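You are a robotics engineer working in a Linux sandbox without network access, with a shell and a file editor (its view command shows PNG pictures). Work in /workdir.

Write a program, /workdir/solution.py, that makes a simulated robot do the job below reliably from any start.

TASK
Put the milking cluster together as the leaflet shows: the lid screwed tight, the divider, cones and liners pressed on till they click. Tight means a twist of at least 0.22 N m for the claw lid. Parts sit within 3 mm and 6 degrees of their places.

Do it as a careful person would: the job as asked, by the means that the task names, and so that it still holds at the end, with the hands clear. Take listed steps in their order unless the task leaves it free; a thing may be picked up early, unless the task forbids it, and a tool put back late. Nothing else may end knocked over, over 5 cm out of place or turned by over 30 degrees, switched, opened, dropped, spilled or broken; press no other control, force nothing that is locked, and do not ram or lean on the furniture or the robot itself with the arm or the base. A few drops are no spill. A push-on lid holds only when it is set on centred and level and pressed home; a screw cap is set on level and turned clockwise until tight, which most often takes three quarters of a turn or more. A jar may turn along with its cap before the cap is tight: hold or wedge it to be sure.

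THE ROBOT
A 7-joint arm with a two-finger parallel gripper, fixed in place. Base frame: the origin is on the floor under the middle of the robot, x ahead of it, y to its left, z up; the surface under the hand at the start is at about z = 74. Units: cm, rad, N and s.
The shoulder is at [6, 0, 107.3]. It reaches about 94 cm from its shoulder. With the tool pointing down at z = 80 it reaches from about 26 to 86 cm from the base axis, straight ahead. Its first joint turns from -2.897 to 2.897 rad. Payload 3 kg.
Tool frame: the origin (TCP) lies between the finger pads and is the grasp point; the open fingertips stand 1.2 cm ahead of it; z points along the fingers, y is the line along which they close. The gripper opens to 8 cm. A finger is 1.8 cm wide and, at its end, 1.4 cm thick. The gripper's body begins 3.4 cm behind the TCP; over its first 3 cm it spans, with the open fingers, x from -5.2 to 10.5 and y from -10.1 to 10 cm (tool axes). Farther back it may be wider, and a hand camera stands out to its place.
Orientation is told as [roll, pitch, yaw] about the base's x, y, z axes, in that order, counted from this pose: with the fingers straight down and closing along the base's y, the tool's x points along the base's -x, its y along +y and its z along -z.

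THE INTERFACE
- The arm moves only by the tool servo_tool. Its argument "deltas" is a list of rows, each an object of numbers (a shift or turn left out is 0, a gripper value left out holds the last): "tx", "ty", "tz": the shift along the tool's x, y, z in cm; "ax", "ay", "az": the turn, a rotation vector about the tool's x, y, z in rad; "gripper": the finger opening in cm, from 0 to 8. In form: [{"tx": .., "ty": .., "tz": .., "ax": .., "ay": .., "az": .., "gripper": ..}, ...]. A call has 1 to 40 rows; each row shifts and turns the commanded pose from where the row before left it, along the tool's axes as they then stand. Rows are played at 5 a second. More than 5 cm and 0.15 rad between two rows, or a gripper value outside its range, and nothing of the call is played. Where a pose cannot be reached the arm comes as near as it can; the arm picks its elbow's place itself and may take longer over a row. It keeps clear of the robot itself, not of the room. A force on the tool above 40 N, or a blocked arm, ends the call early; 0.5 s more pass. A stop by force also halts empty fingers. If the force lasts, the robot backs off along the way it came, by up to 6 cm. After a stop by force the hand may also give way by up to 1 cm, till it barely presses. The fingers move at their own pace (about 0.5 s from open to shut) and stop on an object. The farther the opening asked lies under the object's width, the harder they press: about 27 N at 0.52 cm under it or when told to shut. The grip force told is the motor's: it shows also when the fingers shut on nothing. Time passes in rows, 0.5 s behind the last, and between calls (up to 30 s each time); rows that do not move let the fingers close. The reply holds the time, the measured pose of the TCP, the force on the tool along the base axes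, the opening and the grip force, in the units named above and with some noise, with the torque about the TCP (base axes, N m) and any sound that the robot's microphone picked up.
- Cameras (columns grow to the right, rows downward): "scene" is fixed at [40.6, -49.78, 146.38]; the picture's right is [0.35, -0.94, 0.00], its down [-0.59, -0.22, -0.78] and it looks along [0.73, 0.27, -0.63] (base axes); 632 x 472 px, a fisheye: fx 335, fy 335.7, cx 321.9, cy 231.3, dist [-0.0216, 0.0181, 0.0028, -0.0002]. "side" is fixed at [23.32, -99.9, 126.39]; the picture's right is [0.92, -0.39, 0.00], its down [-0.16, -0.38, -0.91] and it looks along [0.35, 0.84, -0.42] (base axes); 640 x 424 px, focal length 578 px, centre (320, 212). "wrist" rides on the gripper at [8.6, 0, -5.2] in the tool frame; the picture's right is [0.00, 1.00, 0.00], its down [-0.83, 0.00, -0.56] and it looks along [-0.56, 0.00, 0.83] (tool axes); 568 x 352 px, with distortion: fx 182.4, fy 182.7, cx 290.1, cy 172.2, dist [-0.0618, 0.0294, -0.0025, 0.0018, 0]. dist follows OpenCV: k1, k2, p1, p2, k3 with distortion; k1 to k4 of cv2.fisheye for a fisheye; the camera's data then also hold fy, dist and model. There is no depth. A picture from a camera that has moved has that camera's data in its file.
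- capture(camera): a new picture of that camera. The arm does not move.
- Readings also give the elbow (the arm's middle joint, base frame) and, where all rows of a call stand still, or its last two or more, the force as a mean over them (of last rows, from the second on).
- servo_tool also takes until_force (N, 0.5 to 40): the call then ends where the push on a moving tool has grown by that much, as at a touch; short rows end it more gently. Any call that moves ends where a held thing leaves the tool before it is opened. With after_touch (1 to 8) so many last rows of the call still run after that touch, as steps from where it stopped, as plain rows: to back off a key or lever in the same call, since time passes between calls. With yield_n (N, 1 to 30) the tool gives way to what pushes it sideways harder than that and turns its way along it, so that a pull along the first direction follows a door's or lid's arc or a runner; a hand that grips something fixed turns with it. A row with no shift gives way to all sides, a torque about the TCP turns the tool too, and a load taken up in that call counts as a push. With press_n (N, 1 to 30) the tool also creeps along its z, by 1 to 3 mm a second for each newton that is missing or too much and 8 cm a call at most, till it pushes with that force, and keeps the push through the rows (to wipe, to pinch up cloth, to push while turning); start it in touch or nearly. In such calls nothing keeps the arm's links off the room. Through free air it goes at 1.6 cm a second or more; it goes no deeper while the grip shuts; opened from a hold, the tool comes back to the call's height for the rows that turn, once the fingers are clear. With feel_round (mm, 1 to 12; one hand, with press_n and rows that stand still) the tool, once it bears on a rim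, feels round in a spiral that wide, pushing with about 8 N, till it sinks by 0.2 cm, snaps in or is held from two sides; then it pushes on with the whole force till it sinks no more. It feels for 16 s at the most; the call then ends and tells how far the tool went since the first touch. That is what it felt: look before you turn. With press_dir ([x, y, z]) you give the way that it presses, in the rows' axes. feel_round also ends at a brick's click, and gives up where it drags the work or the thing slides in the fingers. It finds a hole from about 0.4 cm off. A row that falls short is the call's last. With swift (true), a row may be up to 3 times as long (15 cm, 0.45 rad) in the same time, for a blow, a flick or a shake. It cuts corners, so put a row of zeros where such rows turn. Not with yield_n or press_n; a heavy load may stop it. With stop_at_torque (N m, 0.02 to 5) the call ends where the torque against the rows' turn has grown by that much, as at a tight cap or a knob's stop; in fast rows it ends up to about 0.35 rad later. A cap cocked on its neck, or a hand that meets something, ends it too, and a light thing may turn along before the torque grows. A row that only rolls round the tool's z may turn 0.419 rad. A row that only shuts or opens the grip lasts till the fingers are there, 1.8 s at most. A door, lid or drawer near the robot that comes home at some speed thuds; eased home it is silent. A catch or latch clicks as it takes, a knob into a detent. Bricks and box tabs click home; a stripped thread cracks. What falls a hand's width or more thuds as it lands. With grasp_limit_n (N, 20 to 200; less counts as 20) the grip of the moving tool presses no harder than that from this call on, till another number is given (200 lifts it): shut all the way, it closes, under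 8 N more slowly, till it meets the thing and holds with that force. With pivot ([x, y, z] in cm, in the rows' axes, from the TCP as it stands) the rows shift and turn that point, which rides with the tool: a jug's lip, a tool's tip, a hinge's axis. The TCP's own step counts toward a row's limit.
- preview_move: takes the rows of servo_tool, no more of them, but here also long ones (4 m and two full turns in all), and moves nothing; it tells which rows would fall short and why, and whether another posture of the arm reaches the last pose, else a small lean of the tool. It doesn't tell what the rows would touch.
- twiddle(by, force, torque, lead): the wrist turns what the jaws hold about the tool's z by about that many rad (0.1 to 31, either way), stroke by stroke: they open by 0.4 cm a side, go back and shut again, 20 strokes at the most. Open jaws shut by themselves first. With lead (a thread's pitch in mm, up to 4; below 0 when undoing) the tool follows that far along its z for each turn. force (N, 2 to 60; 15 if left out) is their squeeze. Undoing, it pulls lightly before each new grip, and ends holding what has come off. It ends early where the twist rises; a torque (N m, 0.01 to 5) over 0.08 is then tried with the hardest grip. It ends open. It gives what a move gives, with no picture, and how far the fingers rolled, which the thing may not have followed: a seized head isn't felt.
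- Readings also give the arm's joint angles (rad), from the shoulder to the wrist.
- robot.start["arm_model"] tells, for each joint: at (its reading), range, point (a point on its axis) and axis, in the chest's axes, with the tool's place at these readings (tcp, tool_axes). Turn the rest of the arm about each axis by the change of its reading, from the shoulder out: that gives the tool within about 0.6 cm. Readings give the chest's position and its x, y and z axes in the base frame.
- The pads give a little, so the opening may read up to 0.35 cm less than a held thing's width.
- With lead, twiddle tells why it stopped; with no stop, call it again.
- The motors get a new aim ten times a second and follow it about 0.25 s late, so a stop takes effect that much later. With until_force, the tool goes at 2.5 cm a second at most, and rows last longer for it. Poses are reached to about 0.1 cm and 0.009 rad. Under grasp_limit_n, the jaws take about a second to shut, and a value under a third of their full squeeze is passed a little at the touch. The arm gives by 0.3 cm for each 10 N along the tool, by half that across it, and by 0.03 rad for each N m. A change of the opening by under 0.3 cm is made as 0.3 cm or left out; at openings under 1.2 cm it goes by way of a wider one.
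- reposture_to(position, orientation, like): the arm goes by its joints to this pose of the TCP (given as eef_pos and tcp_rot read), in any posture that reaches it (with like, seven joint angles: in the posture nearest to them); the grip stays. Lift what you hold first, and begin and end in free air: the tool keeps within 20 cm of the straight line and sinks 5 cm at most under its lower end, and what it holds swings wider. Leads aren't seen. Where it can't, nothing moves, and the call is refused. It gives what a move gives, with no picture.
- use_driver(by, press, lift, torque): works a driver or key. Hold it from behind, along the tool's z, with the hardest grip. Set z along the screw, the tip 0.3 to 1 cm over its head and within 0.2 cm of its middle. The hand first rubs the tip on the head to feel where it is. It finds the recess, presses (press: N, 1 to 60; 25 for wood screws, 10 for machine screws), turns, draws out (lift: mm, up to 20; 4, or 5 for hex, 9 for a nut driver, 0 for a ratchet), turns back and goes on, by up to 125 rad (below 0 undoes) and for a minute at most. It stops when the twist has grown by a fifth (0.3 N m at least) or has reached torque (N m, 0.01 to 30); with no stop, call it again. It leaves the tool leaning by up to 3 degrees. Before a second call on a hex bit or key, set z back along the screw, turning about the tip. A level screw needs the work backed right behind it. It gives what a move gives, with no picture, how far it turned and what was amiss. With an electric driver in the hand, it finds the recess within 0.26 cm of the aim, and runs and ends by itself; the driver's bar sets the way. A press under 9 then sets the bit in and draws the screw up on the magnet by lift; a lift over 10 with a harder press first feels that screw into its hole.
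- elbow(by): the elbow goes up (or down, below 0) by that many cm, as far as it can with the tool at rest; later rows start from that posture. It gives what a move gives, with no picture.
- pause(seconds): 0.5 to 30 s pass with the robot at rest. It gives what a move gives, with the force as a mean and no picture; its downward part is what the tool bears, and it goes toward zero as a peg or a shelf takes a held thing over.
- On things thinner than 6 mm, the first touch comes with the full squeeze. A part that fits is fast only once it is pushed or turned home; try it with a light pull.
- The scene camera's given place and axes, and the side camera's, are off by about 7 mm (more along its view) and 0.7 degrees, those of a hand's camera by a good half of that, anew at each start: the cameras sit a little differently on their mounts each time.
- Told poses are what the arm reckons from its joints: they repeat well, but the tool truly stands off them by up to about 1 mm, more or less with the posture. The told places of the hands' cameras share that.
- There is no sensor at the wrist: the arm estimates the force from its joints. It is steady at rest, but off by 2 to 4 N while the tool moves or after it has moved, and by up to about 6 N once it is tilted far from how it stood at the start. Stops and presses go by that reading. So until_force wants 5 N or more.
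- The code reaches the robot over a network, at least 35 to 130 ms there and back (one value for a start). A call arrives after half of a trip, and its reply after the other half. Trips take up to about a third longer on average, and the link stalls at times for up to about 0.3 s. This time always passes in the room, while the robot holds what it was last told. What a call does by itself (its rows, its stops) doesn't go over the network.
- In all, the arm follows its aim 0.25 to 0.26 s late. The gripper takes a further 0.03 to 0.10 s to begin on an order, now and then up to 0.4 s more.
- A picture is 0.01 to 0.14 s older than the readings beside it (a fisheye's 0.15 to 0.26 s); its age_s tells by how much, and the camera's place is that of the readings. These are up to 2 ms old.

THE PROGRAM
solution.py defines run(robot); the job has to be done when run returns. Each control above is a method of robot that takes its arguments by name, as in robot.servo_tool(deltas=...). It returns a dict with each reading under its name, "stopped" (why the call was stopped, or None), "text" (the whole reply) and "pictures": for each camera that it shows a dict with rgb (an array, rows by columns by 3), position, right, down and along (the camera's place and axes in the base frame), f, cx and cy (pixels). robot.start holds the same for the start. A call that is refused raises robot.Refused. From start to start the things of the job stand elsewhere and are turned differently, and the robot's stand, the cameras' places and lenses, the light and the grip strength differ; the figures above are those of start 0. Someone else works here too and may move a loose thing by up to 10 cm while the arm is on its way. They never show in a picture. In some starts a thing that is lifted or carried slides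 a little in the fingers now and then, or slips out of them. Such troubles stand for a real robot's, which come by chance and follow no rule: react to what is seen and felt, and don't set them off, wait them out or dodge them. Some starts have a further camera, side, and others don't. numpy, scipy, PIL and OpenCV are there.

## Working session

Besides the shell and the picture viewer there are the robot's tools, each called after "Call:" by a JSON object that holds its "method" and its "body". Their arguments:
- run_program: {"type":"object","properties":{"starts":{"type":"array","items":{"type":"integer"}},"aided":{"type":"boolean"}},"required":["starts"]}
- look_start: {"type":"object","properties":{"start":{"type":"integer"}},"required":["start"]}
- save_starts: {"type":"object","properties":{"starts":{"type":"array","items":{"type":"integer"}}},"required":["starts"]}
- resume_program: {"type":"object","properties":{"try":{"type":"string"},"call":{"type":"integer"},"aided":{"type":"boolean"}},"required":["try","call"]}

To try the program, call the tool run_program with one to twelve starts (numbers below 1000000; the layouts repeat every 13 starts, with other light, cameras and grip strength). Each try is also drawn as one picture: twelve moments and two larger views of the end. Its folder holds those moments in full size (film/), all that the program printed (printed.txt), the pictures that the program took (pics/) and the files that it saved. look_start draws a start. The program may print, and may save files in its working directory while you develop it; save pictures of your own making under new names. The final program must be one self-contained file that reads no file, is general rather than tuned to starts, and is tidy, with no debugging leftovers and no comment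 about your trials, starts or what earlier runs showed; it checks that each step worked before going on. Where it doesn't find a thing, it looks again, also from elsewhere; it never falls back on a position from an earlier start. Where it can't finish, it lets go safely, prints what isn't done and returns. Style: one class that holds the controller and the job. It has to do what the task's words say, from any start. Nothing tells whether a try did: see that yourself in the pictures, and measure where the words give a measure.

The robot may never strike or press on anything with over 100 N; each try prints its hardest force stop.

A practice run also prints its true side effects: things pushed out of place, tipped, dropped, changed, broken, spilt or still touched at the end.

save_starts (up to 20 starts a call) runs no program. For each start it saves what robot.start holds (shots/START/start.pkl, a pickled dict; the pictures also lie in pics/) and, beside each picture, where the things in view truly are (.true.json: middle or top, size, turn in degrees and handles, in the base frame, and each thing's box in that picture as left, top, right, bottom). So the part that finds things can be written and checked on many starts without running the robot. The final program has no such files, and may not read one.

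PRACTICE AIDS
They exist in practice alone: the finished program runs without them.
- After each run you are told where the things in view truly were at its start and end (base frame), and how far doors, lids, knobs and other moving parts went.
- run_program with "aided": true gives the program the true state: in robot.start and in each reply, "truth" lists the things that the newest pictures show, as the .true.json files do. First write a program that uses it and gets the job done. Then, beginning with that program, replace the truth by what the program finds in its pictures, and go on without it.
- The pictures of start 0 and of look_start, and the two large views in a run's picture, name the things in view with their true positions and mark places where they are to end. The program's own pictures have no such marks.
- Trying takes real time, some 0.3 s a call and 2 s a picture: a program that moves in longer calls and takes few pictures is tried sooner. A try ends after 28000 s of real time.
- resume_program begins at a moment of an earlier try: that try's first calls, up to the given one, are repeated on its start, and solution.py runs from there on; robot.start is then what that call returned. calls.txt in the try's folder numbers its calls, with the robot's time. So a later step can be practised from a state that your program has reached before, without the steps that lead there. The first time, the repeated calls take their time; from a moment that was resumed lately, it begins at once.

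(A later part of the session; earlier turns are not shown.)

```bash
cd /workdir && cat src/job4.py src/job5.py
```

```text
    # ------------------------------------------------------------ handling

    def track(self, thing):
        """Follows a resting thing in a new picture; gives the motion by which its pose was corrected."""
        before = thing.pose
        self.refine(thing, [self.picture()], (10, 6, 4, 3, 2, 1.5), LEVEL if thing.kind == 'ball' else FLAT)
        motion = thing.pose @ inverse(before)
        shift = np.linalg.norm(middle(thing) - apply(inverse(motion), middle(thing)))
        print('  track', say(thing), 'shift %.2f turn %.1f' % (shift, np.degrees(yaw_of(motion))), true_pose(self, thing))  # dbg
        if not in_sight(thing):
            thing.pose = before
            raise Trouble(f'the {thing.kind} is not where it was', middle(thing))
        if shift > 0.8 or abs(yaw_of(motion)) > 0.25:
            raise Trouble(f'the {thing.kind} has moved', middle(thing))
        return motion

    def pick(self, thing, grasp):
        self.grip(grasp.opening)
        self.travel(backed(grasp.tool, HOVER), grasp.back)
        tool = self.track(thing) @ grasp.tool
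        self.settle(backed(tool, 3.5))
        tool = self.track(thing) @ tool
        self.settle(backed(tool, 3))
        if self.slide(tool, 0.5, until_force=9) and np.linalg.norm(self.tool[:3, 3] - tool[:3, 3]) > 0.3:
            raise Trouble(f'the fingers met something at the {thing.kind}', middle(thing))
        self.settle(tool)
        in_hand = pose((inverse(self.tool) @ tool)[:3, 3] * (1, 0, 1)) @ inverse(grasp.hold)
        self.grip(grasp.width - 1.1 if thing.kind == 'liner' and 1 < grasp.depth < 2 else 0)
        print('  gripped', brief(self))  # dbg
        if not 0.5 * grasp.width < self.opening < grasp.width + 0.4 or self.reply['finger_force'] < 3:
            raise Trouble(f'the fingers missed the {thing.kind}', middle(thing))
        self.held, self.in_hand, self.width = thing, in_hand, grasp.width
        thing.seat, thing.fast = None, False
        self.lift()

    def lift(self):
        """Raises what is held, drawing it out sideways first where something stands over it."""
        ways = [[UP * 1, UP * 1, UP * HOVER]]
        ways += [[UP * 1, UP * 1.5 + aside, UP * HOVER + aside] for length in (2, 4, 7)
                 for aside in spun(np.eye(4), 12)[:, :3, 0] * length]
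        balls, merits = self.balls(), []
        for way in ways:
            shifts = np.vstack([np.linspace(a, b, 6) for a, b in zip(way, way[1:])])
            free = self.room(apply(self.tool, balls[:, :3]) + shifts[:, None], balls[:, 3], self.obstacles())[0]
            if not merits and free.min() > min(free[0], 0.5) - 0.15:
                free[:] = 0.4
            merits.append(np.minimum(free, 0.4).mean() + min(free.min(), 0.1) - 0.01 * np.linalg.norm(way[-1][:2]))
        ends = np.array([pose(way[-1]) @ self.tool for way in ways])
        best = np.argmax(merits + 10.0 * solve_joints(self.arm, ends, self.joints)[1])
        start = self.tool
        for shift in ways[best] if best else ways[0][2:]:
            self.slide(pose(shift) @ start, 1.2)
        print('  lifted', ways[best][-1], brief(self))  # dbg

    def check_hold(self, view):
        """Measures in a picture how the held thing sits in the fingers, and takes over what has slid."""
        seen = Thing(self.held.kind, self.held.shape, self.in_hand)
        if seen.kind == 'liner':
            seen.shape = make_shape([turned(LINER, np.diag([1, self.opening / self.width, 1, 1]))], cell=0.3)
        seen.slack = np.array([1, 0.02, 1, 0.02, 1e-5 if seen.kind == 'ball' else 0.3, 0.3 if seen.kind == 'divider' else 0.02])
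        view = Record(**{**vars(view), 'camera': inverse(view.tool) @ view.camera})
        judge(fit([seen], [view], (12, 8, 5, 3, 2, 1.5)), self.table_colour)
        shift = seen.pose[:3, 3] - self.in_hand[:3, 3]
        sight = unit(self.in_hand[:3, 3] - CAMERA)
        across = np.linalg.norm(shift - (shift @ sight) * sight)
        spin = Rotation.from_matrix(seen.pose[:3, :3] @ self.in_hand[:3, :3].T).as_rotvec()
        print('  hold', seen.kind, 'e%.2f' % seen.edges, shift, 'across %.2f' % across, np.degrees(spin).round(1), true_hold(self))  # dbg
        if seen.edges > 0.5 and (across > 0.2 or np.linalg.norm(shift) > 0.5 or abs(spin[1]) > 0.07):
            print('  SLID')  # dbg
            self.in_hand = seen.pose
        elif seen.kind == 'divider':
            self.in_hand = self.in_hand @ pose(0, turn(UP * yaw_of(inverse(self.in_hand) @ seen.pose)))

    def bring(self, task):
        """Carries what is held to above a goal of the task."""
        placing = self.placings(self.held, [inverse(self.in_hand)], self.width, task)[0]
        if not placing or placing.blockers:
            raise Trouble(f'there is no way to set the {self.held.kind} down')
        self.travel(raised(placing.tool, HOVER), placing.above)
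        return placing

    def let_go(self, opening):
        thing, self.held = self.held, None
        self.grip(opening)
        self.slide(backed(self.tool, HOVER), 1.2)
        return thing

    def set_down(self, task):
        """Puts what is held on a spare spot, and sees how it has come to rest."""
        placing = self.bring(task)
        self.check_hold(self.picture())
        tool = placing.goal @ inverse(self.in_hand)
        self.slide(raised(tool, 1.5))
        self.slide(tool, 0.3, until_force=8)
        thing = self.let_go(placing.opening)
        landed = raised(placing.goal, self.table - apply(placing.goal, thing.shape.points)[:, 2].min())
        thing.pose, thing.moves = landed, thing.moves + 1
        views = [self.picture()] + self.look_at(middle(thing), (0.5,), 24, 0.4, thing)
        if self.refine(thing, views, (5, 3, 2, 1.5), FLAT) < 0.7:
            thing.pose = landed
            self.refine(thing, views, (14, 10, 6, 4, 3, 2, 1.5))
        self.find_nipples(thing, views)
        print('  set down', say(thing), true_pose(self, thing))  # dbg
        if thing.belief < 0.6:
            self.things.remove(thing)
            self.search(landed[:3, 3])

    def reach_down(self, tools, width, opening, thing):
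        """Goes to just above the best of some tool poses on a thing."""
        option = min(self.rate(tools, width, opening, self.obstacles(thing)), key=self.effort, default=None)
        if not option or option.blockers:
            raise Trouble(f'the hand has no room at the {thing.kind}')
        self.grip(opening)
        self.travel(backed(option.tool, HOVER), option.back)
        return option.tool

    def force(self):
        return np.array(self.reply.get('mean force', self.reply['wrist_force']))

    def at_rest(self):
        """The force that the tool reads while it touches nothing; from here on, listens for a click."""
        self.command('pause', seconds=0.5)
        self.clicked = False
        return self.force()

    def push(self, rest, most, lowest):
        """Pushes down step by step, giving way sideways, until a click, a force or a height of the tool."""
        for _ in range(30):
            force = self.force() - rest
            print('    push', force, brief(self))  # dbg
            if self.clicked or force[2] > most or self.tool[2, 3] < lowest:
                return
            aside = np.clip(force * (1, 1, 0) * 0.008, -0.06, 0.06) * (np.linalg.norm(force) > 5)
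            if self.slide(pose(aside - UP * (0.25 if force[2] < 25 else 0.15)) @ self.tool, 0.3) and force[2] > 20:
                return

    def lower(self, rest, tool):
        """Lowers a gripped part into its mate, feeling round for the way in if it lands on the rim."""
        self.push(rest, 7, tool[2, 3] - 0.3)
        print('  lowered %.2f' % (self.tool[2, 3] - tool[2, 3]), brief(self), true_hold(self))  # dbg
        if self.tool[2, 3] > tool[2, 3] + 0.55:
            self.command('servo_tool', deltas=[{'tz': 0.0}] * 3, press_n=10, feel_round=6,
                         press_dir=(-self.tool[2, :3]).tolist())
            print('  felt', self.reply.get('the tool went since the first touch'), brief(self))  # dbg

    def click(self, rest, lowest):
        """Pushes a part home, ending with short strokes if a steady push does not do it; tells whether it clicked."""
        self.push(rest, 33, lowest)
        for stroke in (0.6, 1.0):
            if not self.clicked and self.tool[2, 3] > lowest:
                self.slide(raised(self.tool, -stroke), 2)
                print('    stroke', brief(self))  # dbg
                self.push(rest, 30, lowest)
        self.slide(raised(self.tool, max(0.0, (self.force() - rest)[2] - 3) / 20))
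        return self.clicked

    # ------------------------------------------------------------ the steps

    def mount_part(self, task):
        """Sets the held part on its seat and, where the grip allows it, makes it fast."""
        thing, step = self.held, STEPS[self.held.kind]
        placing = self.bring(task)
        above = step.entry - step.let_go
        self.settle(raised(placing.tool, above + 2))
        self.check_hold(self.picture())
        tool = placing.goal @ inverse(self.in_hand)
        self.settle(raised(tool, above + 0.4))
        rest = self.at_rest()
        if step.let_go:
            self.slide(tool, 0.3, until_force=9)
            print('  lowered %.2f' % (self.tool[2, 3] - tool[2, 3]), brief(self), true_hold(self))  # dbg
        elif thing.kind == 'lid':
            self.push(rest, 7, tool[2, 3] - 0.3)
            print('  lowered %.2f' % (self.tool[2, 3] - tool[2, 3]), brief(self), true_hold(self))  # dbg
        else:
            self.lower(rest, tool)
        if thing.kind in ('divider', 'cone'):
            thing.fast = self.click(rest, tool[2, 3] - 0.5)
        thing.seat, self.held = task.seat, None
        if thing.kind == 'lid':
            thing.fast = self.tighten()
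        self.let_go(max(placing.opening, self.opening))
        self.inspect(thing)

    def tighten(self):
        """Screws down the lid between the fingers; tells whether it ended tight."""
        for _ in range(3):
            reply = self.command('twiddle', by=12, force=30, torque=0.4, lead=3)
            print('  twiddle', reply.get('fingers rolled'), brief(self))  # dbg
            if 'rose to the torque' in reply['text']:
                return True
        return False

    def inspect(self, thing):
        """Sees how a part sits. One that is off its seat counts as loose again, one too high as not fast."""
        kind, seat = thing.kind, thing.seat
        thing.pose = pose(seat[:3, 3], turn(UP * yaw_of(thing.pose)))
        slack = LEVEL if kind == 'ball' else LOOSE
        views = self.look_at(middle(thing), (0,), 18, 0.1) if kind == 'ball' else [self.picture()]
        if kind in ('seal', 'lid', 'divider', 'shell'):
            views += self.look_at(middle(thing), (-0.6, 0.6) if kind in NIPPLES else (-1.3, 1.3), 17, 0.8, thing)
        for more in ((-1.6, 0, 1.6), None):
            self.refine(thing, views, (8, 6, 4, 3, 2, 1.5), slack)
            self.find_nipples(thing, views, slack)
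            off, tilt = middle(thing) - seat[:3, 3] - UP * thing.shape.middle[2], tilt_of(thing.pose)
            print('  inspect', say(thing), off, true_pose(self, thing))  # dbg
            there = in_sight(thing) and sits_on(thing, seat)
            if not more or there and abs(off[2]) < 0.7 and (kind != 'shell' or thing.nipples > 30):
                break
            views += self.look_at(middle(thing), more, 20, 0.6, thing)
            thing.pose = pose(seat[:3, 3], turn(UP * yaw_of(thing.pose)))
        if not there and not thing.fast:
            thing.seat = None
            raise Trouble(f'the {kind} is not on its seat', seat[:3, 3])
        if kind in ('ball', 'shell'):
            thing.fast = kind == 'ball' or off[2] < 0.4
        elif kind in ('seal', 'lid') and (off[2] > 0.28 or tilt > 5):
            thing.fast = False
        thing.pose = pose(seat[:3, 3], turn(UP * yaw_of(thing.pose)))

    def press_on(self, thing):
        """Presses a part home with the fingertips."""
        opening, top, loose = {'seal': (5.45, 0.4, 1.3), 'divider': (0.6, 2.2, 1.2), 'cone': (1.3, 4.3, 1.8),
                               'liner': (2.4, 9.7, 0.8)}[thing.kind]
        home = raised(thing.seat, top + FINGERTIP)
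        tool = self.reach_down(spun(raised(home, loose), 24) @ pose(0, TOOL_DOWN), opening - 0.6, opening, thing)
        self.settle(tool)
        rest = self.at_rest()
        if thing.kind == 'seal':
            self.push(rest, 15, home[2, 3] - 0.3)
            thing.fast = True
        else:
            thing.fast = self.click(rest, home[2, 3] - 0.5)
        print('  pressed %.2f' % (self.tool[2, 3] - home[2, 3]), thing.fast)  # dbg
        self.slide(backed(tool, HOVER), 1.2)
        self.inspect(thing)

    def screw_again(self, lid):
        """Slackens a lid that is not tight and home, and screws it down anew."""
        tool = self.reach_down(spun(raised(lid.seat, 1.7), 24) @ pose(0, TOOL_DOWN), 6, 8, lid)
        self.slide(tool, 0.5, until_force=9)
        self.command('twiddle', by=-3, force=45, lead=-3)
        lid.fast = self.tighten()
        self.let_go(8)
        self.inspect(lid)

    def turn_on_seat(self, thing):
        """Turns a part where it sits until its nipples point the right way, and lets it sink as far as it will."""
        height, _, width, depth = GRIPS[thing.kind][0][:4]
        half = pose(0, turn(UP * twist_of(thing) / 2))
        tool = self.reach_down(spun(raised(thing.seat, height + depth), 24) @ pose(0, TOOL_DOWN), width, width + 2, thing)
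        self.settle(backed(tool @ inverse(half), 3))
        self.settle(tool @ inverse(half))
        rest = self.at_rest()
        self.grip(0)
        self.settle(tool @ half)
        self.lower(rest, tool)
        self.let_go(width + 2)
        thing.pose = thing.seat
        self.inspect(thing)

    def move_rack(self, rack, goals):
        """Shifts the rack, just clear of the table, to the first of some poses that leaves room for it and the hand."""
        holds = np.array([pose((0, y, 8.1), leaning(yaw, lean)) for y in np.arange(-10, 11, 2.5)
                          for yaw in (-np.pi / 2, np.pi / 2) for lean in (0, -0.2, 0.2)])
        others = self.obstacles(rack)
        starts = {option.index: option for option in self.rate(rack.pose @ holds, 7, 8, others)}
        choices = []
        for rank, goal in enumerate(goals):
            way = [pose(share * (goal - rack.pose)[:3, 3]) @ rack.pose for share in np.linspace(0.15, 1, 8)]
            points = carried(np.array(way), rack.shape.points)
            swept = [thing for thing in others if gaps(points, [thing]).min()
                     < min(0.5, gaps(apply(rack.pose, rack.shape.points), [thing]).min() - 0.7)]
            if all(map(self.movable, swept)):
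                for end in self.rate(goal @ holds, 7, 8, others):
                    if end.index in starts:
                        start = starts[end.index]
                        choices.append(Record(start=start, end=end, goal=goal, blockers=swept + start.blockers + end.blockers,
                                              cost=0.2 * rank + start.cost + end.cost + abs(holds[end.index, 1, 3]) / 10
                                              + np.abs(start.back - end.back).max()))
        choice = min(choices, key=self.effort, default=None)
        if not choice:
            raise Trouble('there is no room to slide the rack')
        if choice.blockers:
            return self.clear_away(choice.blockers[0], rack)
        print('rack', rack.pose[:3, 3], choice.goal[:3, 3], holds[choice.end.index, :3, 3])  # dbg
        self.grip(8)
        self.travel(backed(choice.start.tool, HOVER), choice.start.back)
        self.settle(backed(choice.start.tool, 3))
        self.slide(choice.start.tool, 0.5, until_force=9)
        self.grip(0)
        print('  gripped', brief(self))  # dbg
        if not 6.4 < self.opening < 7.3:
            raise Trouble('the fingers missed the rack', middle(rack))
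        start, left = self.tool, rack.pose
        self.rack_home = left if self.rack_home is None else self.rack_home
        end = choice.goal @ inverse(left) @ start
        for tool in (raised(start, 0.7), raised(end, 0.7)):
            if self.slide(tool, 0.5, until_force=25):
                break
        self.slide(raised(self.tool, start[2, 3] - self.tool[2, 3]), 0.3)
        print('  slid', brief(self))  # dbg
        rack.pose, rack.moves = self.tool @ inverse(start) @ left, rack.moves + 1
        rack.pose = pose((*rack.pose[:2, 3], self.table), turn(UP * yaw_of(rack.pose)))
        self.grip(8)
        self.slide(backed(self.tool, HOVER), 1.2)
        self.search((left + rack.pose)[:3, 3] / 2 + (left - rack.pose)[:3, 3] * 0.4)

    def clear_away(self, thing, waiting=None):
        """Moves a thing that is in the way of another, or first what is in its own way."""
        self.waiting += filter(None, [waiting])
        print('clear', say(thing))  # dbg
        if thing.kind == 'rack':
            toward = unit((self.arm.points[0] - thing.pose[:3, 3]) @ thing.pose[:3, :3] * (1, 0, 0))
            return self.move_rack(thing, [thing.pose @ pose(toward * far + (0, aside, 0))
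                                          for far in (15, 12, 9) for aside in (0, -3, 3)])
        plan = self.spare_plan(thing)
        if not plan:
            thing.moves += 1
            raise Trouble(f'the {thing.kind} cannot be moved out of the way')
        self.carry_out(plan)

    def carry_out(self, plan):
        thing = plan.thing
        print('plan', say(thing), 'seat' if plan.task.seat is not None else 'spare', 'cost %.1f' % plan.cost, sayg(plan.grasp), [t.kind for t in plan.blockers])  # dbg
        if plan.blockers:
            return self.clear_away(plan.blockers[0], thing)
        try:
            self.pick(thing, plan.grasp)
            if plan.task.seat is None:
                self.set_down(plan.task)
            else:
                self.mount_part(plan.task)
        except Trouble:
            thing.failures += 1
            raise

    def loose(self, *kinds):
        """The parts of these kinds that are not on the claw yet, the nearest to it first."""
        return sorted((thing for thing in self.things if thing.kind in kinds and thing.seat is None),
                      key=lambda thing: np.linalg.norm(middle(thing) - middle(self.claw)))

    def install(self, kind, seat):
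        """Takes the next step towards having a part of this kind on the seat."""
        task, plans = self.seat_task(kind, seat), []
        for thing in self.loose(kind):
            plans += filter(None, [self.plan(thing, task)])
            if any(self.effort(plan) < 2.5 for plan in plans):
                break
        if not any(self.effort(plan) < 4 or set(plan.blockers) - set(plan.grasp.blockers) for plan in plans):
            for thing in self.loose(kind):
                for plan in filter(None, [self.spare_plan(thing)]):
                    plan.cost += 3 + 3 * thing.moves
                    plans.append(plan)
        if not plans:
            raise Trouble(f'no {kind} can be taken', middle(self.loose(kind)[0]))
        self.carry_out(min(plans, key=self.effort))

    def walled_in(self):
        """A loose part near the claw that will be hard to take once the parts before it are mounted."""
        present, order = self.things, list(STEPS)
        for thing in self.loose(*order):
            if np.linalg.norm(middle(thing) - middle(self.claw)) < 26 and not thing.moves and not thing.failures:
                before = order[:order.index(thing.kind)]
                self.things = [other for other in present if other.kind not in before]
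                self.things += [Thing(kind, self.shapes[kind], seat, seat) for kind in before for seat in self.seats(kind)]
                later = self.free_grasps(thing, False)
                self.things = present
                if not later or self.effort(later[0]) > 2.5:
                    now = self.free_grasps(thing, False)
                    if now and (not later or self.effort(later[0]) > min(grasp.cost for grasp in now) + 1.5):
                        return thing

    def advance(self):
        """Does the next thing that is to be done; tells whether there was any."""
        self.waiting = []
        if self.extent is None:
            self.survey()
        if not any(thing.seat is not None for thing in self.things):
            thing = self.walled_in()
            if thing:
                self.clear_away(thing)
                return True
        for kind in STEPS:
            for thing in self.things:
                if thing.kind == kind and thing.seat is not None and thing.presses < 4:
                    twisted = kind in NIPPLES and abs(twist_of(thing)) > (0.055 if thing.presses < 2 else 0.08)
                    if twisted or not thing.fast:
                        thing.presses += 1
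                        if kind == 'shell' or thing.fast:
                            self.turn_on_seat(thing)
                        else:
                            {'ball': self.inspect, 'lid': self.screw_again}.get(kind, self.press_on)(thing)
                        return True
            for seat in self.free_seats(kind):
                if not self.loose(kind):
                    raise Trouble(f'a {kind} is nowhere to be seen', middle(self.claw))
                self.install(kind, seat)
                return True
        return False

    def recover(self, trouble):
        """Frees the hand after a trouble, and looks at what has changed."""
        if self.held:
            self.lift()
            upright = self.spare_task(self.held)
            placing = self.placings(self.held, [inverse(self.in_hand)], self.width, upright)[0]
            self.set_down(upright if placing and not placing.blockers else self.righting_task(self.held))
        else:
            if self.reply['finger_force'] > 3:
                self.grip(min(8, self.opening + 2))
            if self.room(apply(self.tool, self.balls()[:, :3]), self.balls()[:, 3], self.things)[0] < 2.5:
                self.slide(backed(self.tool, 6), 1.2)
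        self.grip(8)
        if self.extent is not None:
            self.search(trouble.place)

    def put_rack_back(self):
        """Returns the rack to where it stood; tells whether there was anything to do."""
        for rack in self.things:
            if rack.kind == 'rack' and self.rack_home is not None and np.linalg.norm(rack.pose - self.rack_home) > 1.5:
                self.move_rack(rack, [self.rack_home])
                return True
        return False

    def persist(self, step):
        """Repeats a step while it finds something to do, recovering from troubles unless they keep coming."""
        trouble, in_a_row = None, 0
        for _ in range(130):
            try:
                if trouble:
                    self.recover(trouble)
                if not step():
                    return
                trouble, in_a_row = None, 0
            except (Trouble, self.robot.Refused) as error:
                trouble, in_a_row = error if isinstance(error, Trouble) else Trouble(str(error)), in_a_row + 1
                print('TROUBLE', trouble, trouble.place, brief(self))  # dbg
                if in_a_row > 6:
                    print(f'Giving up: {trouble}.')
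                    return

    def undone(self):
        """What is not as the leaflet shows."""
        for kind in STEPS:
            good = sum(thing.kind == kind and thing.fast and (kind not in NIPPLES or abs(twist_of(thing)) < 0.1)
                       for thing in self.things)
            if good < KINDS[kind][0]:
                yield f'{KINDS[kind][0] - good} {kind}'

    def run(self):
        self.persist(self.advance)
        self.persist(self.put_rack_back)
        if self.held:
            self.slide(raised(self.tool, self.table - apply(self.held.pose, self.held.shape.points)[:, 2].min()), 0.5, until_force=9)
            self.let_go(8)
        self.slide(raised(self.tool, 8), until_force=15)
        undone = ', '.join(self.undone())
        print(f'Not done: {undone} not properly in place.' if undone else 'The cluster is assembled.')
        print('END', self.reply['time_s'])  # dbg
```

```bash
cd /workdir && cat src/job.py src/job2.py
```

```text
class Trouble(Exception):
    """Something went otherwise than planned; `place` is where to look for what may have moved."""

    def __init__(self, what, place=None):
        super().__init__(what)
        self.place = place


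class ClusterAssembly:
    """Drives the arm and puts the milking cluster together."""

    def __init__(self, robot):
        self.robot = robot
        self.arm = make_arm(robot.start)
        self.shapes = make_shapes()
        self.things, self.waiting = [], []
        self.claw = self.extent = self.rack_home = None
        self.held = self.in_hand = self.width = None
        self.table, self.table_colour = 74.0, None
        self.mount = np.zeros(6)
        self.clicked = False
        self.dice = np.random.default_rng(1)
        self.note(robot.start)

    # ------------------------------------------------------------ moving

    def note(self, reply):
        self.reply, self.joints, self.opening = reply, np.array(reply['joint angles']), reply['opening']
        self.tool = pose(reply['eef_pos'], Rotation.from_euler('xyz', reply['tcp_rot']).as_matrix() @ TOOL_DOWN)
        self.clicked |= 'snap' in reply.get('heard', '')
        if self.held and (self.opening < 0.4 * self.width or reply['finger_force'] < 1):
            lost, self.held = self.held, None
            self.things.remove(lost)
            raise Trouble(f'the {lost.kind} slipped out', self.tool[:3, 3] * (1, 1, 0) + UP * self.table)
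        if self.held:
            self.held.pose = self.tool @ self.in_hand
        return reply

    def command(self, name, **arguments):
        return self.note(getattr(self.robot, name)(**arguments))

    def slide(self, goal, step=2.0, **options):
        """Moves the tool along a straight line; gives why it was stopped, if it was."""
        start = self.tool
        shift = goal[:3, 3] - start[:3, 3]
        spin = Rotation.from_matrix(start[:3, :3].T @ goal[:3, :3]).as_rotvec()
        count = int(min(39, max(np.linalg.norm(shift) / step, np.linalg.norm(spin) / 0.1) + 1))
        rows = [dict(zip(('tx', 'ty', 'tz', 'ax', 'ay', 'az'),
                         (np.r_[shift @ start[:3, :3] @ turn(spin * k / count), spin] / count).tolist()))
                for k in range(count)]
        return self.command('servo_tool', deltas=rows + [{'tz': 0.0}], **options)['stopped']

    def settle(self, goal):
        """Goes to a pose and corrects what the joints leave over."""
        for _ in range(4):
            left = inverse(self.tool) @ goal
            if np.linalg.norm(left[:3, 3]) < 0.04 and Rotation.from_matrix(left[:3, :3]).magnitude() < 0.006:
                return
            if self.slide(goal, until_force=15):
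                break
        if np.linalg.norm(self.tool[:3, 3] - goal[:3, 3]) > 0.4:
            raise Trouble('the hand did not get to its place', goal[:3, 3])

    def grip(self, opening):
        for _ in range(3):
            if not self.command('servo_tool', deltas=[{'gripper': float(opening)}, {'tz': 0.0}])['stopped']:
                break

    def obstacles(self, *without):
        return [thing for thing in self.things if all(thing is not other for other in (self.held, *without))]

    def balls(self, opening=None):
        """The balls that cover the hand and what it holds."""
        balls = hand_balls(self.opening if opening is None else opening)
        if self.held:
            points = apply(self.in_hand, self.held.shape.points[::max(1, len(self.held.shape.points) // 70)])
            balls = np.vstack([balls, np.c_[points, np.full(len(points), 0.3)]])
        return balls

    def room(self, centres, radii, things):
        """For each row of balls: the least gap to the things, and to the table."""
        return (gaps(centres, things) - radii).min(-1), (centres[..., 2] - radii).min(-1) - self.table

    def ways(self, goal):
        """Corners of ways through joint space: straight, arched by the shoulder, or rising straight up at both ends."""
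        ends, shoulder = np.array([self.joints, goal]), np.eye(7)[1]
        yield ends
        for lift, height in ((0.08, 0), (0.16, 0), (0.25, 7), (0.35, 14), (0.5, 22)):
            for inset in (0.25, 0):
                yield [ends[0], *(ends + inset * (ends[::-1] - ends) - lift * shoulder), ends[1]]
            if height:
                high = solve_joints(self.arm, raised(forward(self.arm, ends)[:, 7], height), ends)[0]
                yield [ends[0], high[0], high.mean(0) - lift / 2 * shoulder, high[1], ends[1]]

    def route(self, goal):
        """The first of these ways that keeps well over everything on the table, or else the roomiest free one."""
        balls, best = self.balls(), (-np.inf, None)
        for corners in self.ways(goal):
            frames = forward(self.arm, np.vstack([np.linspace(a, b, int(25 * np.abs(b - a).max()) + 8)
                                                  for a, b in zip(corners, corners[1:])]))
            centres = np.hstack([carried(frames[:, 7], balls[:, :3]), forearm_balls(self.arm, frames)])
            free, height = self.room(centres, np.r_[balls[:, 3], [6.5] * 4], self.obstacles())
            out, home = (np.linalg.norm(centres - centres[end], axis=-1).max(1) for end in (0, -1))
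            spare = min((value - np.minimum(wanted, np.minimum(value[0] + slope * out, value[-1] + slope * home))).min()
                        for value, wanted, slope in ((free, 3, 0.15), (height, 13, 0.25)))
            if spare > best[0] and free.min() > min(0.5, free[0] - 0.2, free[-1] - 0.2):
                best = (spare, corners[1:])
            if best[0] > -0.4:
                break
        if best[1] is None:
            raise Trouble('there is no free way')
        return best[1]

    def hop(self, joints, tool=None, halvings=2):
        tool = forward(self.arm, joints)[0, 7] if tool is None else tool
        angles = Rotation.from_matrix(tool[:3, :3] @ TOOL_DOWN).as_euler('xyz')
        try:
            stopped = self.command('reposture_to', position=tool[:3, 3].tolist(), orientation=angles.tolist(),
                                   like=joints.tolist())['stopped']
        except self.robot.Refused as refusal:
            if not halvings:
                raise Trouble(str(refusal))
            self.hop((self.joints + joints) / 2, None, halvings - 1)
            return self.hop(joints, tool, halvings - 1)
        if stopped:
            raise Trouble(stopped, self.tool[:3, 3])

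    def travel(self, tool, joints):
        """Goes to a tool pose through free air, in hops short enough to follow the planned way."""
        way = [self.joints]
        for corner in self.route(joints):
            way += list(np.linspace(way[-1], corner, int(np.abs(corner - way[-1]).max() / 0.8) + 2)[1:])
        for step in way[1:-1]:
            self.hop(step)
        self.hop(joints, tool)

    def reachable(self, tools, balls, things, least):
        """Indices of the tool poses that the arm reaches with that much room; with joints and room for each."""
        free = np.minimum(*self.room(carried(tools, balls[:, :3]), balls[:, 3], things))
        index = np.flatnonzero((free >= least) & (np.linalg.norm(tools[:, :3, 3] - self.arm.points[0], axis=1) < 95))
        if not len(index):
            return index, np.zeros((0, 7)), free[index]
        joints, arrived = solve_joints(self.arm, tools[index])
        arrived &= np.minimum(*self.room(forearm_balls(self.arm, forward(self.arm, joints)), 6.5, things)) > 0.5
        return index[arrived], joints[arrived], free[index[arrived]]

    # ------------------------------------------------------------ looking

    def picture(self):
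        self.command('pause', seconds=0.5)
        view = make_view(self.robot.capture(camera='wrist')['pictures']['wrist'], self.tool, self.opening)
        mount_camera([view], self.mount)
        return view

    def sweep(self, offset=0.0):
        """Pictures of the whole table: outwards from two arcs, and straight down from a far one."""
        tools = []
        for reach, bearings, yaw, lean in ((47, (-48, -24, 0, 24, 48), 0, 0), (68, (36, 12, -12, -36), 0, 0),
                                           (77, (-44, -22, 0, 22, 44), np.pi, -0.42)):
            for bearing in np.radians(bearings) * (1 if self.tool[1, 3] < 0 else -1) + offset:
                place = self.arm.points[0] * (1, 1, 0) + turn(UP * bearing) @ (reach, 0, self.table + 28)
                tools.append(pose(place, leaning(bearing + yaw, lean)))
        views = []
        for k, joints, _ in zip(*self.reachable(np.array(tools), self.balls(), self.obstacles(), 2)):
            self.travel(tools[k], joints)
            views.append(self.picture())
        return views

    def look_at(self, point, turns, away=24, tilt=0.6, through=None):
        """Pictures of a point from the robot's side turned by each of some angles, or from as near to that as can be."""
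        out = point - self.arm.points[0]
        views = []
        for azimuth in np.arctan2(out[1], out[0]) + np.array(turns):
            tools = np.array([viewpoint(point, azimuth + aside, tilt + steeper, away + more) for more in (0, 7, 14)
                              for aside in (0, -0.4, 0.4, -0.9, 0.9, np.pi) for steeper in (0, -0.25, 0.25, -0.5)])
            for k, joints, _ in zip(*self.reachable(tools, self.balls(), self.obstacles(), 3)):
                if through is None or not hidden(point[None], apply(tools[k], CAMERA), self.obstacles(through))[0]:
                    self.travel(tools[k], joints)
                    views.append(self.picture())
                    break
        return views

    def showing(self, thing, views, most=6):
        """The nearest of the views that have the thing in sight."""
        points = middle(thing) + np.array([[0, 0, 0], [0, 0, thing.shape.reach / 2]])
        views = [view for view in views if sample(view.free, project(view, points)).max() > 0.5
                 and not hidden(points, view.camera[:3, 3], self.obstacles(thing)).all()]
        return sorted(views, key=lambda view: np.linalg.norm(view.camera[:3, 3] - points[0]))[:most]

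    def shelf_under(self, thing):
        """Of the table top and the level faces of the fixtures under an upright thing, the height nearest its foot."""
        foot = apply(thing.pose, thing.shape.points[thing.shape.points[:, 2] < 0.1]) * (1, 1, 0) + UP * self.table
        fixtures = [other for other in self.obstacles(thing) if other.kind in FIXTURES]
        heights = [height for height in SHELVES
                   if ((gaps(foot + UP * (height - 0.2), fixtures) < 0.05) & (gaps(foot + UP * (height + 0.2), fixtures) > 0.1)).any()]
        return min(self.table + np.array([0, *heights]), key=lambda height: abs(height - thing.pose[2, 3]))

    def refine(self, thing, views, reaches=(6, 4, 3, 2, 1.5), slack=None):
        """Fits a thing's pose to the views, and notes how well it agrees with them."""
        if not views:
            return 0.0
        others = self.obstacles(thing)
        usual = FLAT if thing.kind in FIXTURES else ROUND if thing.kind == 'ball' else LOOSE
        thing.slack = usual if slack is None else slack
        lines = fit([thing], views, reaches, others)
        if thing.kind == 'seal' and tilt_of(thing.pose) > 90:
            thing.pose = flipped(thing)
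        shelf = self.shelf_under(thing)
        if slack is None and usual is not FLAT and tilt_of(thing.pose) < 3.5 and abs(thing.pose[2, 3] - shelf) < 0.35:
            thing.pose, thing.slack = pose((*middle(thing)[:2], shelf), turn(UP * yaw_of(thing.pose))), FLAT
            lines = fit([thing], views, reaches[-2:], others)
        judge(lines, self.table_colour)
        if apply(thing.pose, thing.shape.points[thing.shape.piece == 0])[:, 2].min() < self.table - 0.6:
            thing.belief = thing.edges = 0.0
        return thing.belief

    def find_nipples(self, thing, views, slack=None):
        if thing.kind in NIPPLES:
            thing.nipples = turn_to_nipples(thing, views, self.obstacles(thing))
            self.refine(thing, views, (2, 1.5), slack)

    def missing(self, kind):
        return KINDS[kind][0] - sum(thing.kind == kind for thing in self.things)

    def candidates(self, kind, rests, views, area):
        """Fits things of a kind, resting in one of some ways, where the views suggest one within the area."""
        floors = self.table + np.array([0] if kind in (*FIXTURES, 'shell') else [0, 0.8, 1.6][:2 + (kind == 'seal')])
        tried, wanted = [], self.missing(kind)
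        for score, where in proposals(kind, self.shapes[kind], rests, views, area, floors, self.table_colour):
            thing = Thing(kind, self.shapes[kind], where)
            if any(clash(thing, other) for other in self.things + [t for t in tried if t.belief > 0.6]):
                continue
            near = views if kind in FIXTURES else self.showing(thing, views)
            if near:
                self.refine(thing, near)
                if thing.belief > 0.4 or kind == 'divider':
                    self.find_nipples(thing, near)
                thing.merit = thing.belief + 0.3 * score + (min(thing.nipples / 250, 0.4) - 0.3) * (kind == 'divider')
                tried.append(thing)
            if len(tried) > 2 * wanted + (2 if kind in FIXTURES else 24) or sum(t.merit > 1 for t in tried) >= wanted:
                break
        return tried

    def find(self, kind, views, area, toppled=False, least=0.5):
        """Adds the missing things of a kind that the views show within the area."""
        rests = KINDS[kind][3]
        groups = [[rest] for rest in rests] if toppled else [rests if kind == 'liner' else rests[:1]]
        tried = [thing for group in groups if views and self.missing(kind) for thing in self.candidates(kind, group, views, area)]
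        for thing in sorted(tried, key=lambda thing: -thing.merit):
            if self.missing(kind) and thing.merit > least and not any(clash(thing, other) for other in self.things):
                thing.doubtful = kind in STEPS and (toppled or thing.merit < 0.8)
                self.things.append(thing)
                print('  found', say(thing))  # dbg

    def find_on_seats(self, views):
        """Adds missing parts that have fallen onto a seat of theirs."""
        leans = [np.zeros(3), *spun(np.eye(4), 6)[:, :3, 0] * 0.28]
        for kind in STEPS:
            for seat in self.free_seats(kind) if self.missing(kind) else ():
                tried = [Thing(kind, self.shapes[kind], raised(seat, 0.5) @ pose(0, turn(lean))) for lean in leans]
                thing = max(tried, key=lambda thing: self.refine(thing, self.showing(thing, views), (8, 6, 4, 3, 2, 1.5)))
                print('  on seat?', say(thing))  # dbg
                if self.missing(kind) and thing.belief > 0.62 and not any(clash(thing, other) for other in self.things):
                    self.find_nipples(thing, self.showing(thing, views))
                    thing.seat = seat if sits_on(thing, seat) else None
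                    self.things.append(thing)
            if self.free_seats(kind):
                return

    def confirm(self):
        """Takes a closer look at the doubtful parts, trying every way they may lie; forgets those that are not there."""
        for thing in [thing for thing in self.things if thing.doubtful]:
            views = self.look_at(middle(thing), (-0.7, 0.7), 20, 0.5, thing)
            poses, trials = [thing.pose, flipped(thing)], []
            for tilt, _ in KINDS[thing.kind][3]:
                poses += [pose((*middle(thing)[:2], self.table + 0.3)) @ resting(thing.shape, tilt, heading)
                          for heading in np.radians(range(0, 360, 30 if tilt % 180 else 360))]
            for thing.pose in poses:
                self.refine(thing, views, (10, 6, 4, 3, 2, 1.5))
                thing.nipples = 0
                if thing.belief > 0.4:
                    self.find_nipples(thing, views)
                trials.append(dict(vars(thing), doubtful=False, merit=thing.belief + 0.05 * np.log1p(max(thing.nipples, 0))))
            vars(thing).update(max(trials, key=lambda trial: trial['merit']))
            self.refine(thing, views)
            print('  confirm', say(thing), true_pose(self, thing), np.sort([t['merit'] for t in trials])[-4:])  # dbg
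            if thing.belief < (0.55 if KINDS[thing.kind][1] == 'dark' else 0.42):
                self.things.remove(thing)

    def refresh(self, views, area, least):
        """Fits anew the loose things that the views show, forgets those that are gone and adds those that are new."""
        for thing in list(self.things):
            near = views if thing.kind in FIXTURES else self.showing(thing, views)
            x, y, _ = middle(thing)
            if thing.seat is None and thing is not self.claw and area[0] < x < area[1] and area[2] < y < area[3]:
                seen = sum(outline(thing, view, self.obstacles(thing)).rim.sum() for view in near)
                if thing.kind in FIXTURES and seen > 100:
                    self.refine(thing, near, (14, 10, 6, 4, 3, 2, 1.5))
                elif thing.kind in STEPS and seen > 40 and self.refine(thing, near) < 0.42:
                    print('  forget', say(thing))  # dbg
                    self.things.remove(thing)
        self.find_on_seats(views)
        for kind in KINDS:
            self.find(kind, views, area, True, least)
        self.confirm()

    def search(self, place=None):
        """Looks round a place for what has changed, and then over the whole table as long as a part is missing."""
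        if place is not None:
            views = self.look_at(np.r_[place[:2], self.table + 3], (0, -1.2, 1.2), 32, 0.45)
            self.refresh(views, (place[0] - 18, place[0] + 18, place[1] - 18, place[1] + 18), 0.62)
        for offset in self.dice.uniform((0, -0.2), (0.2, 0)):
            if any(map(self.missing, STEPS)):
                views = self.sweep(offset) + self.look_at(middle(self.claw), 4 * offset + np.array([-1.2, 0, 1.2]), 30, 0.4)
                self.refresh(views, IN_REACH if self.extent is None else self.extent + (-16, 8, -18, 18), 0.5)

    def survey(self):
        """Finds everything on the table, and how the camera truly sits on the hand."""
        views, self.things = [], []
        for offset in (0, 0.2, -0.2):
            views += self.sweep(offset)
            self.table_colour = table_colour(views, self.table)
            self.find('claw', views, IN_REACH, least=0.4)
            if self.things:
                break
        else:
            raise Trouble('the claw is nowhere to be seen')
        self.claw = self.things[0]
        fit([self.claw], views, (6, 4, 3, 2, 1.5), mount=self.mount)
        for kind in FIXTURES:
            self.find(kind, views, IN_REACH)
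        views += self.look_at(middle(self.claw), (-1.3, 0, 1.3), 30, 0.75) + self.look_at(middle(self.claw), (0,), 30, 0.2)
        fit([self.claw], views, (4, 3, 2, 1.5), mount=self.mount)
        for kind in KINDS:
            self.find(kind, views, IN_REACH)
        fit(self.things, views, (3, 2, 1.5), mount=self.mount)
        self.confirm()
        self.search()
        points = np.vstack([apply(thing.pose, thing.shape.points) for thing in self.things])
        self.extent = np.array([points[:, 0].min() + 3, points[:, 0].max() - 3, points[:, 1].min() + 5, points[:, 1].max() - 5])
        print('surveyed', say(self.claw), self.mount, self.extent)  # dbg
```

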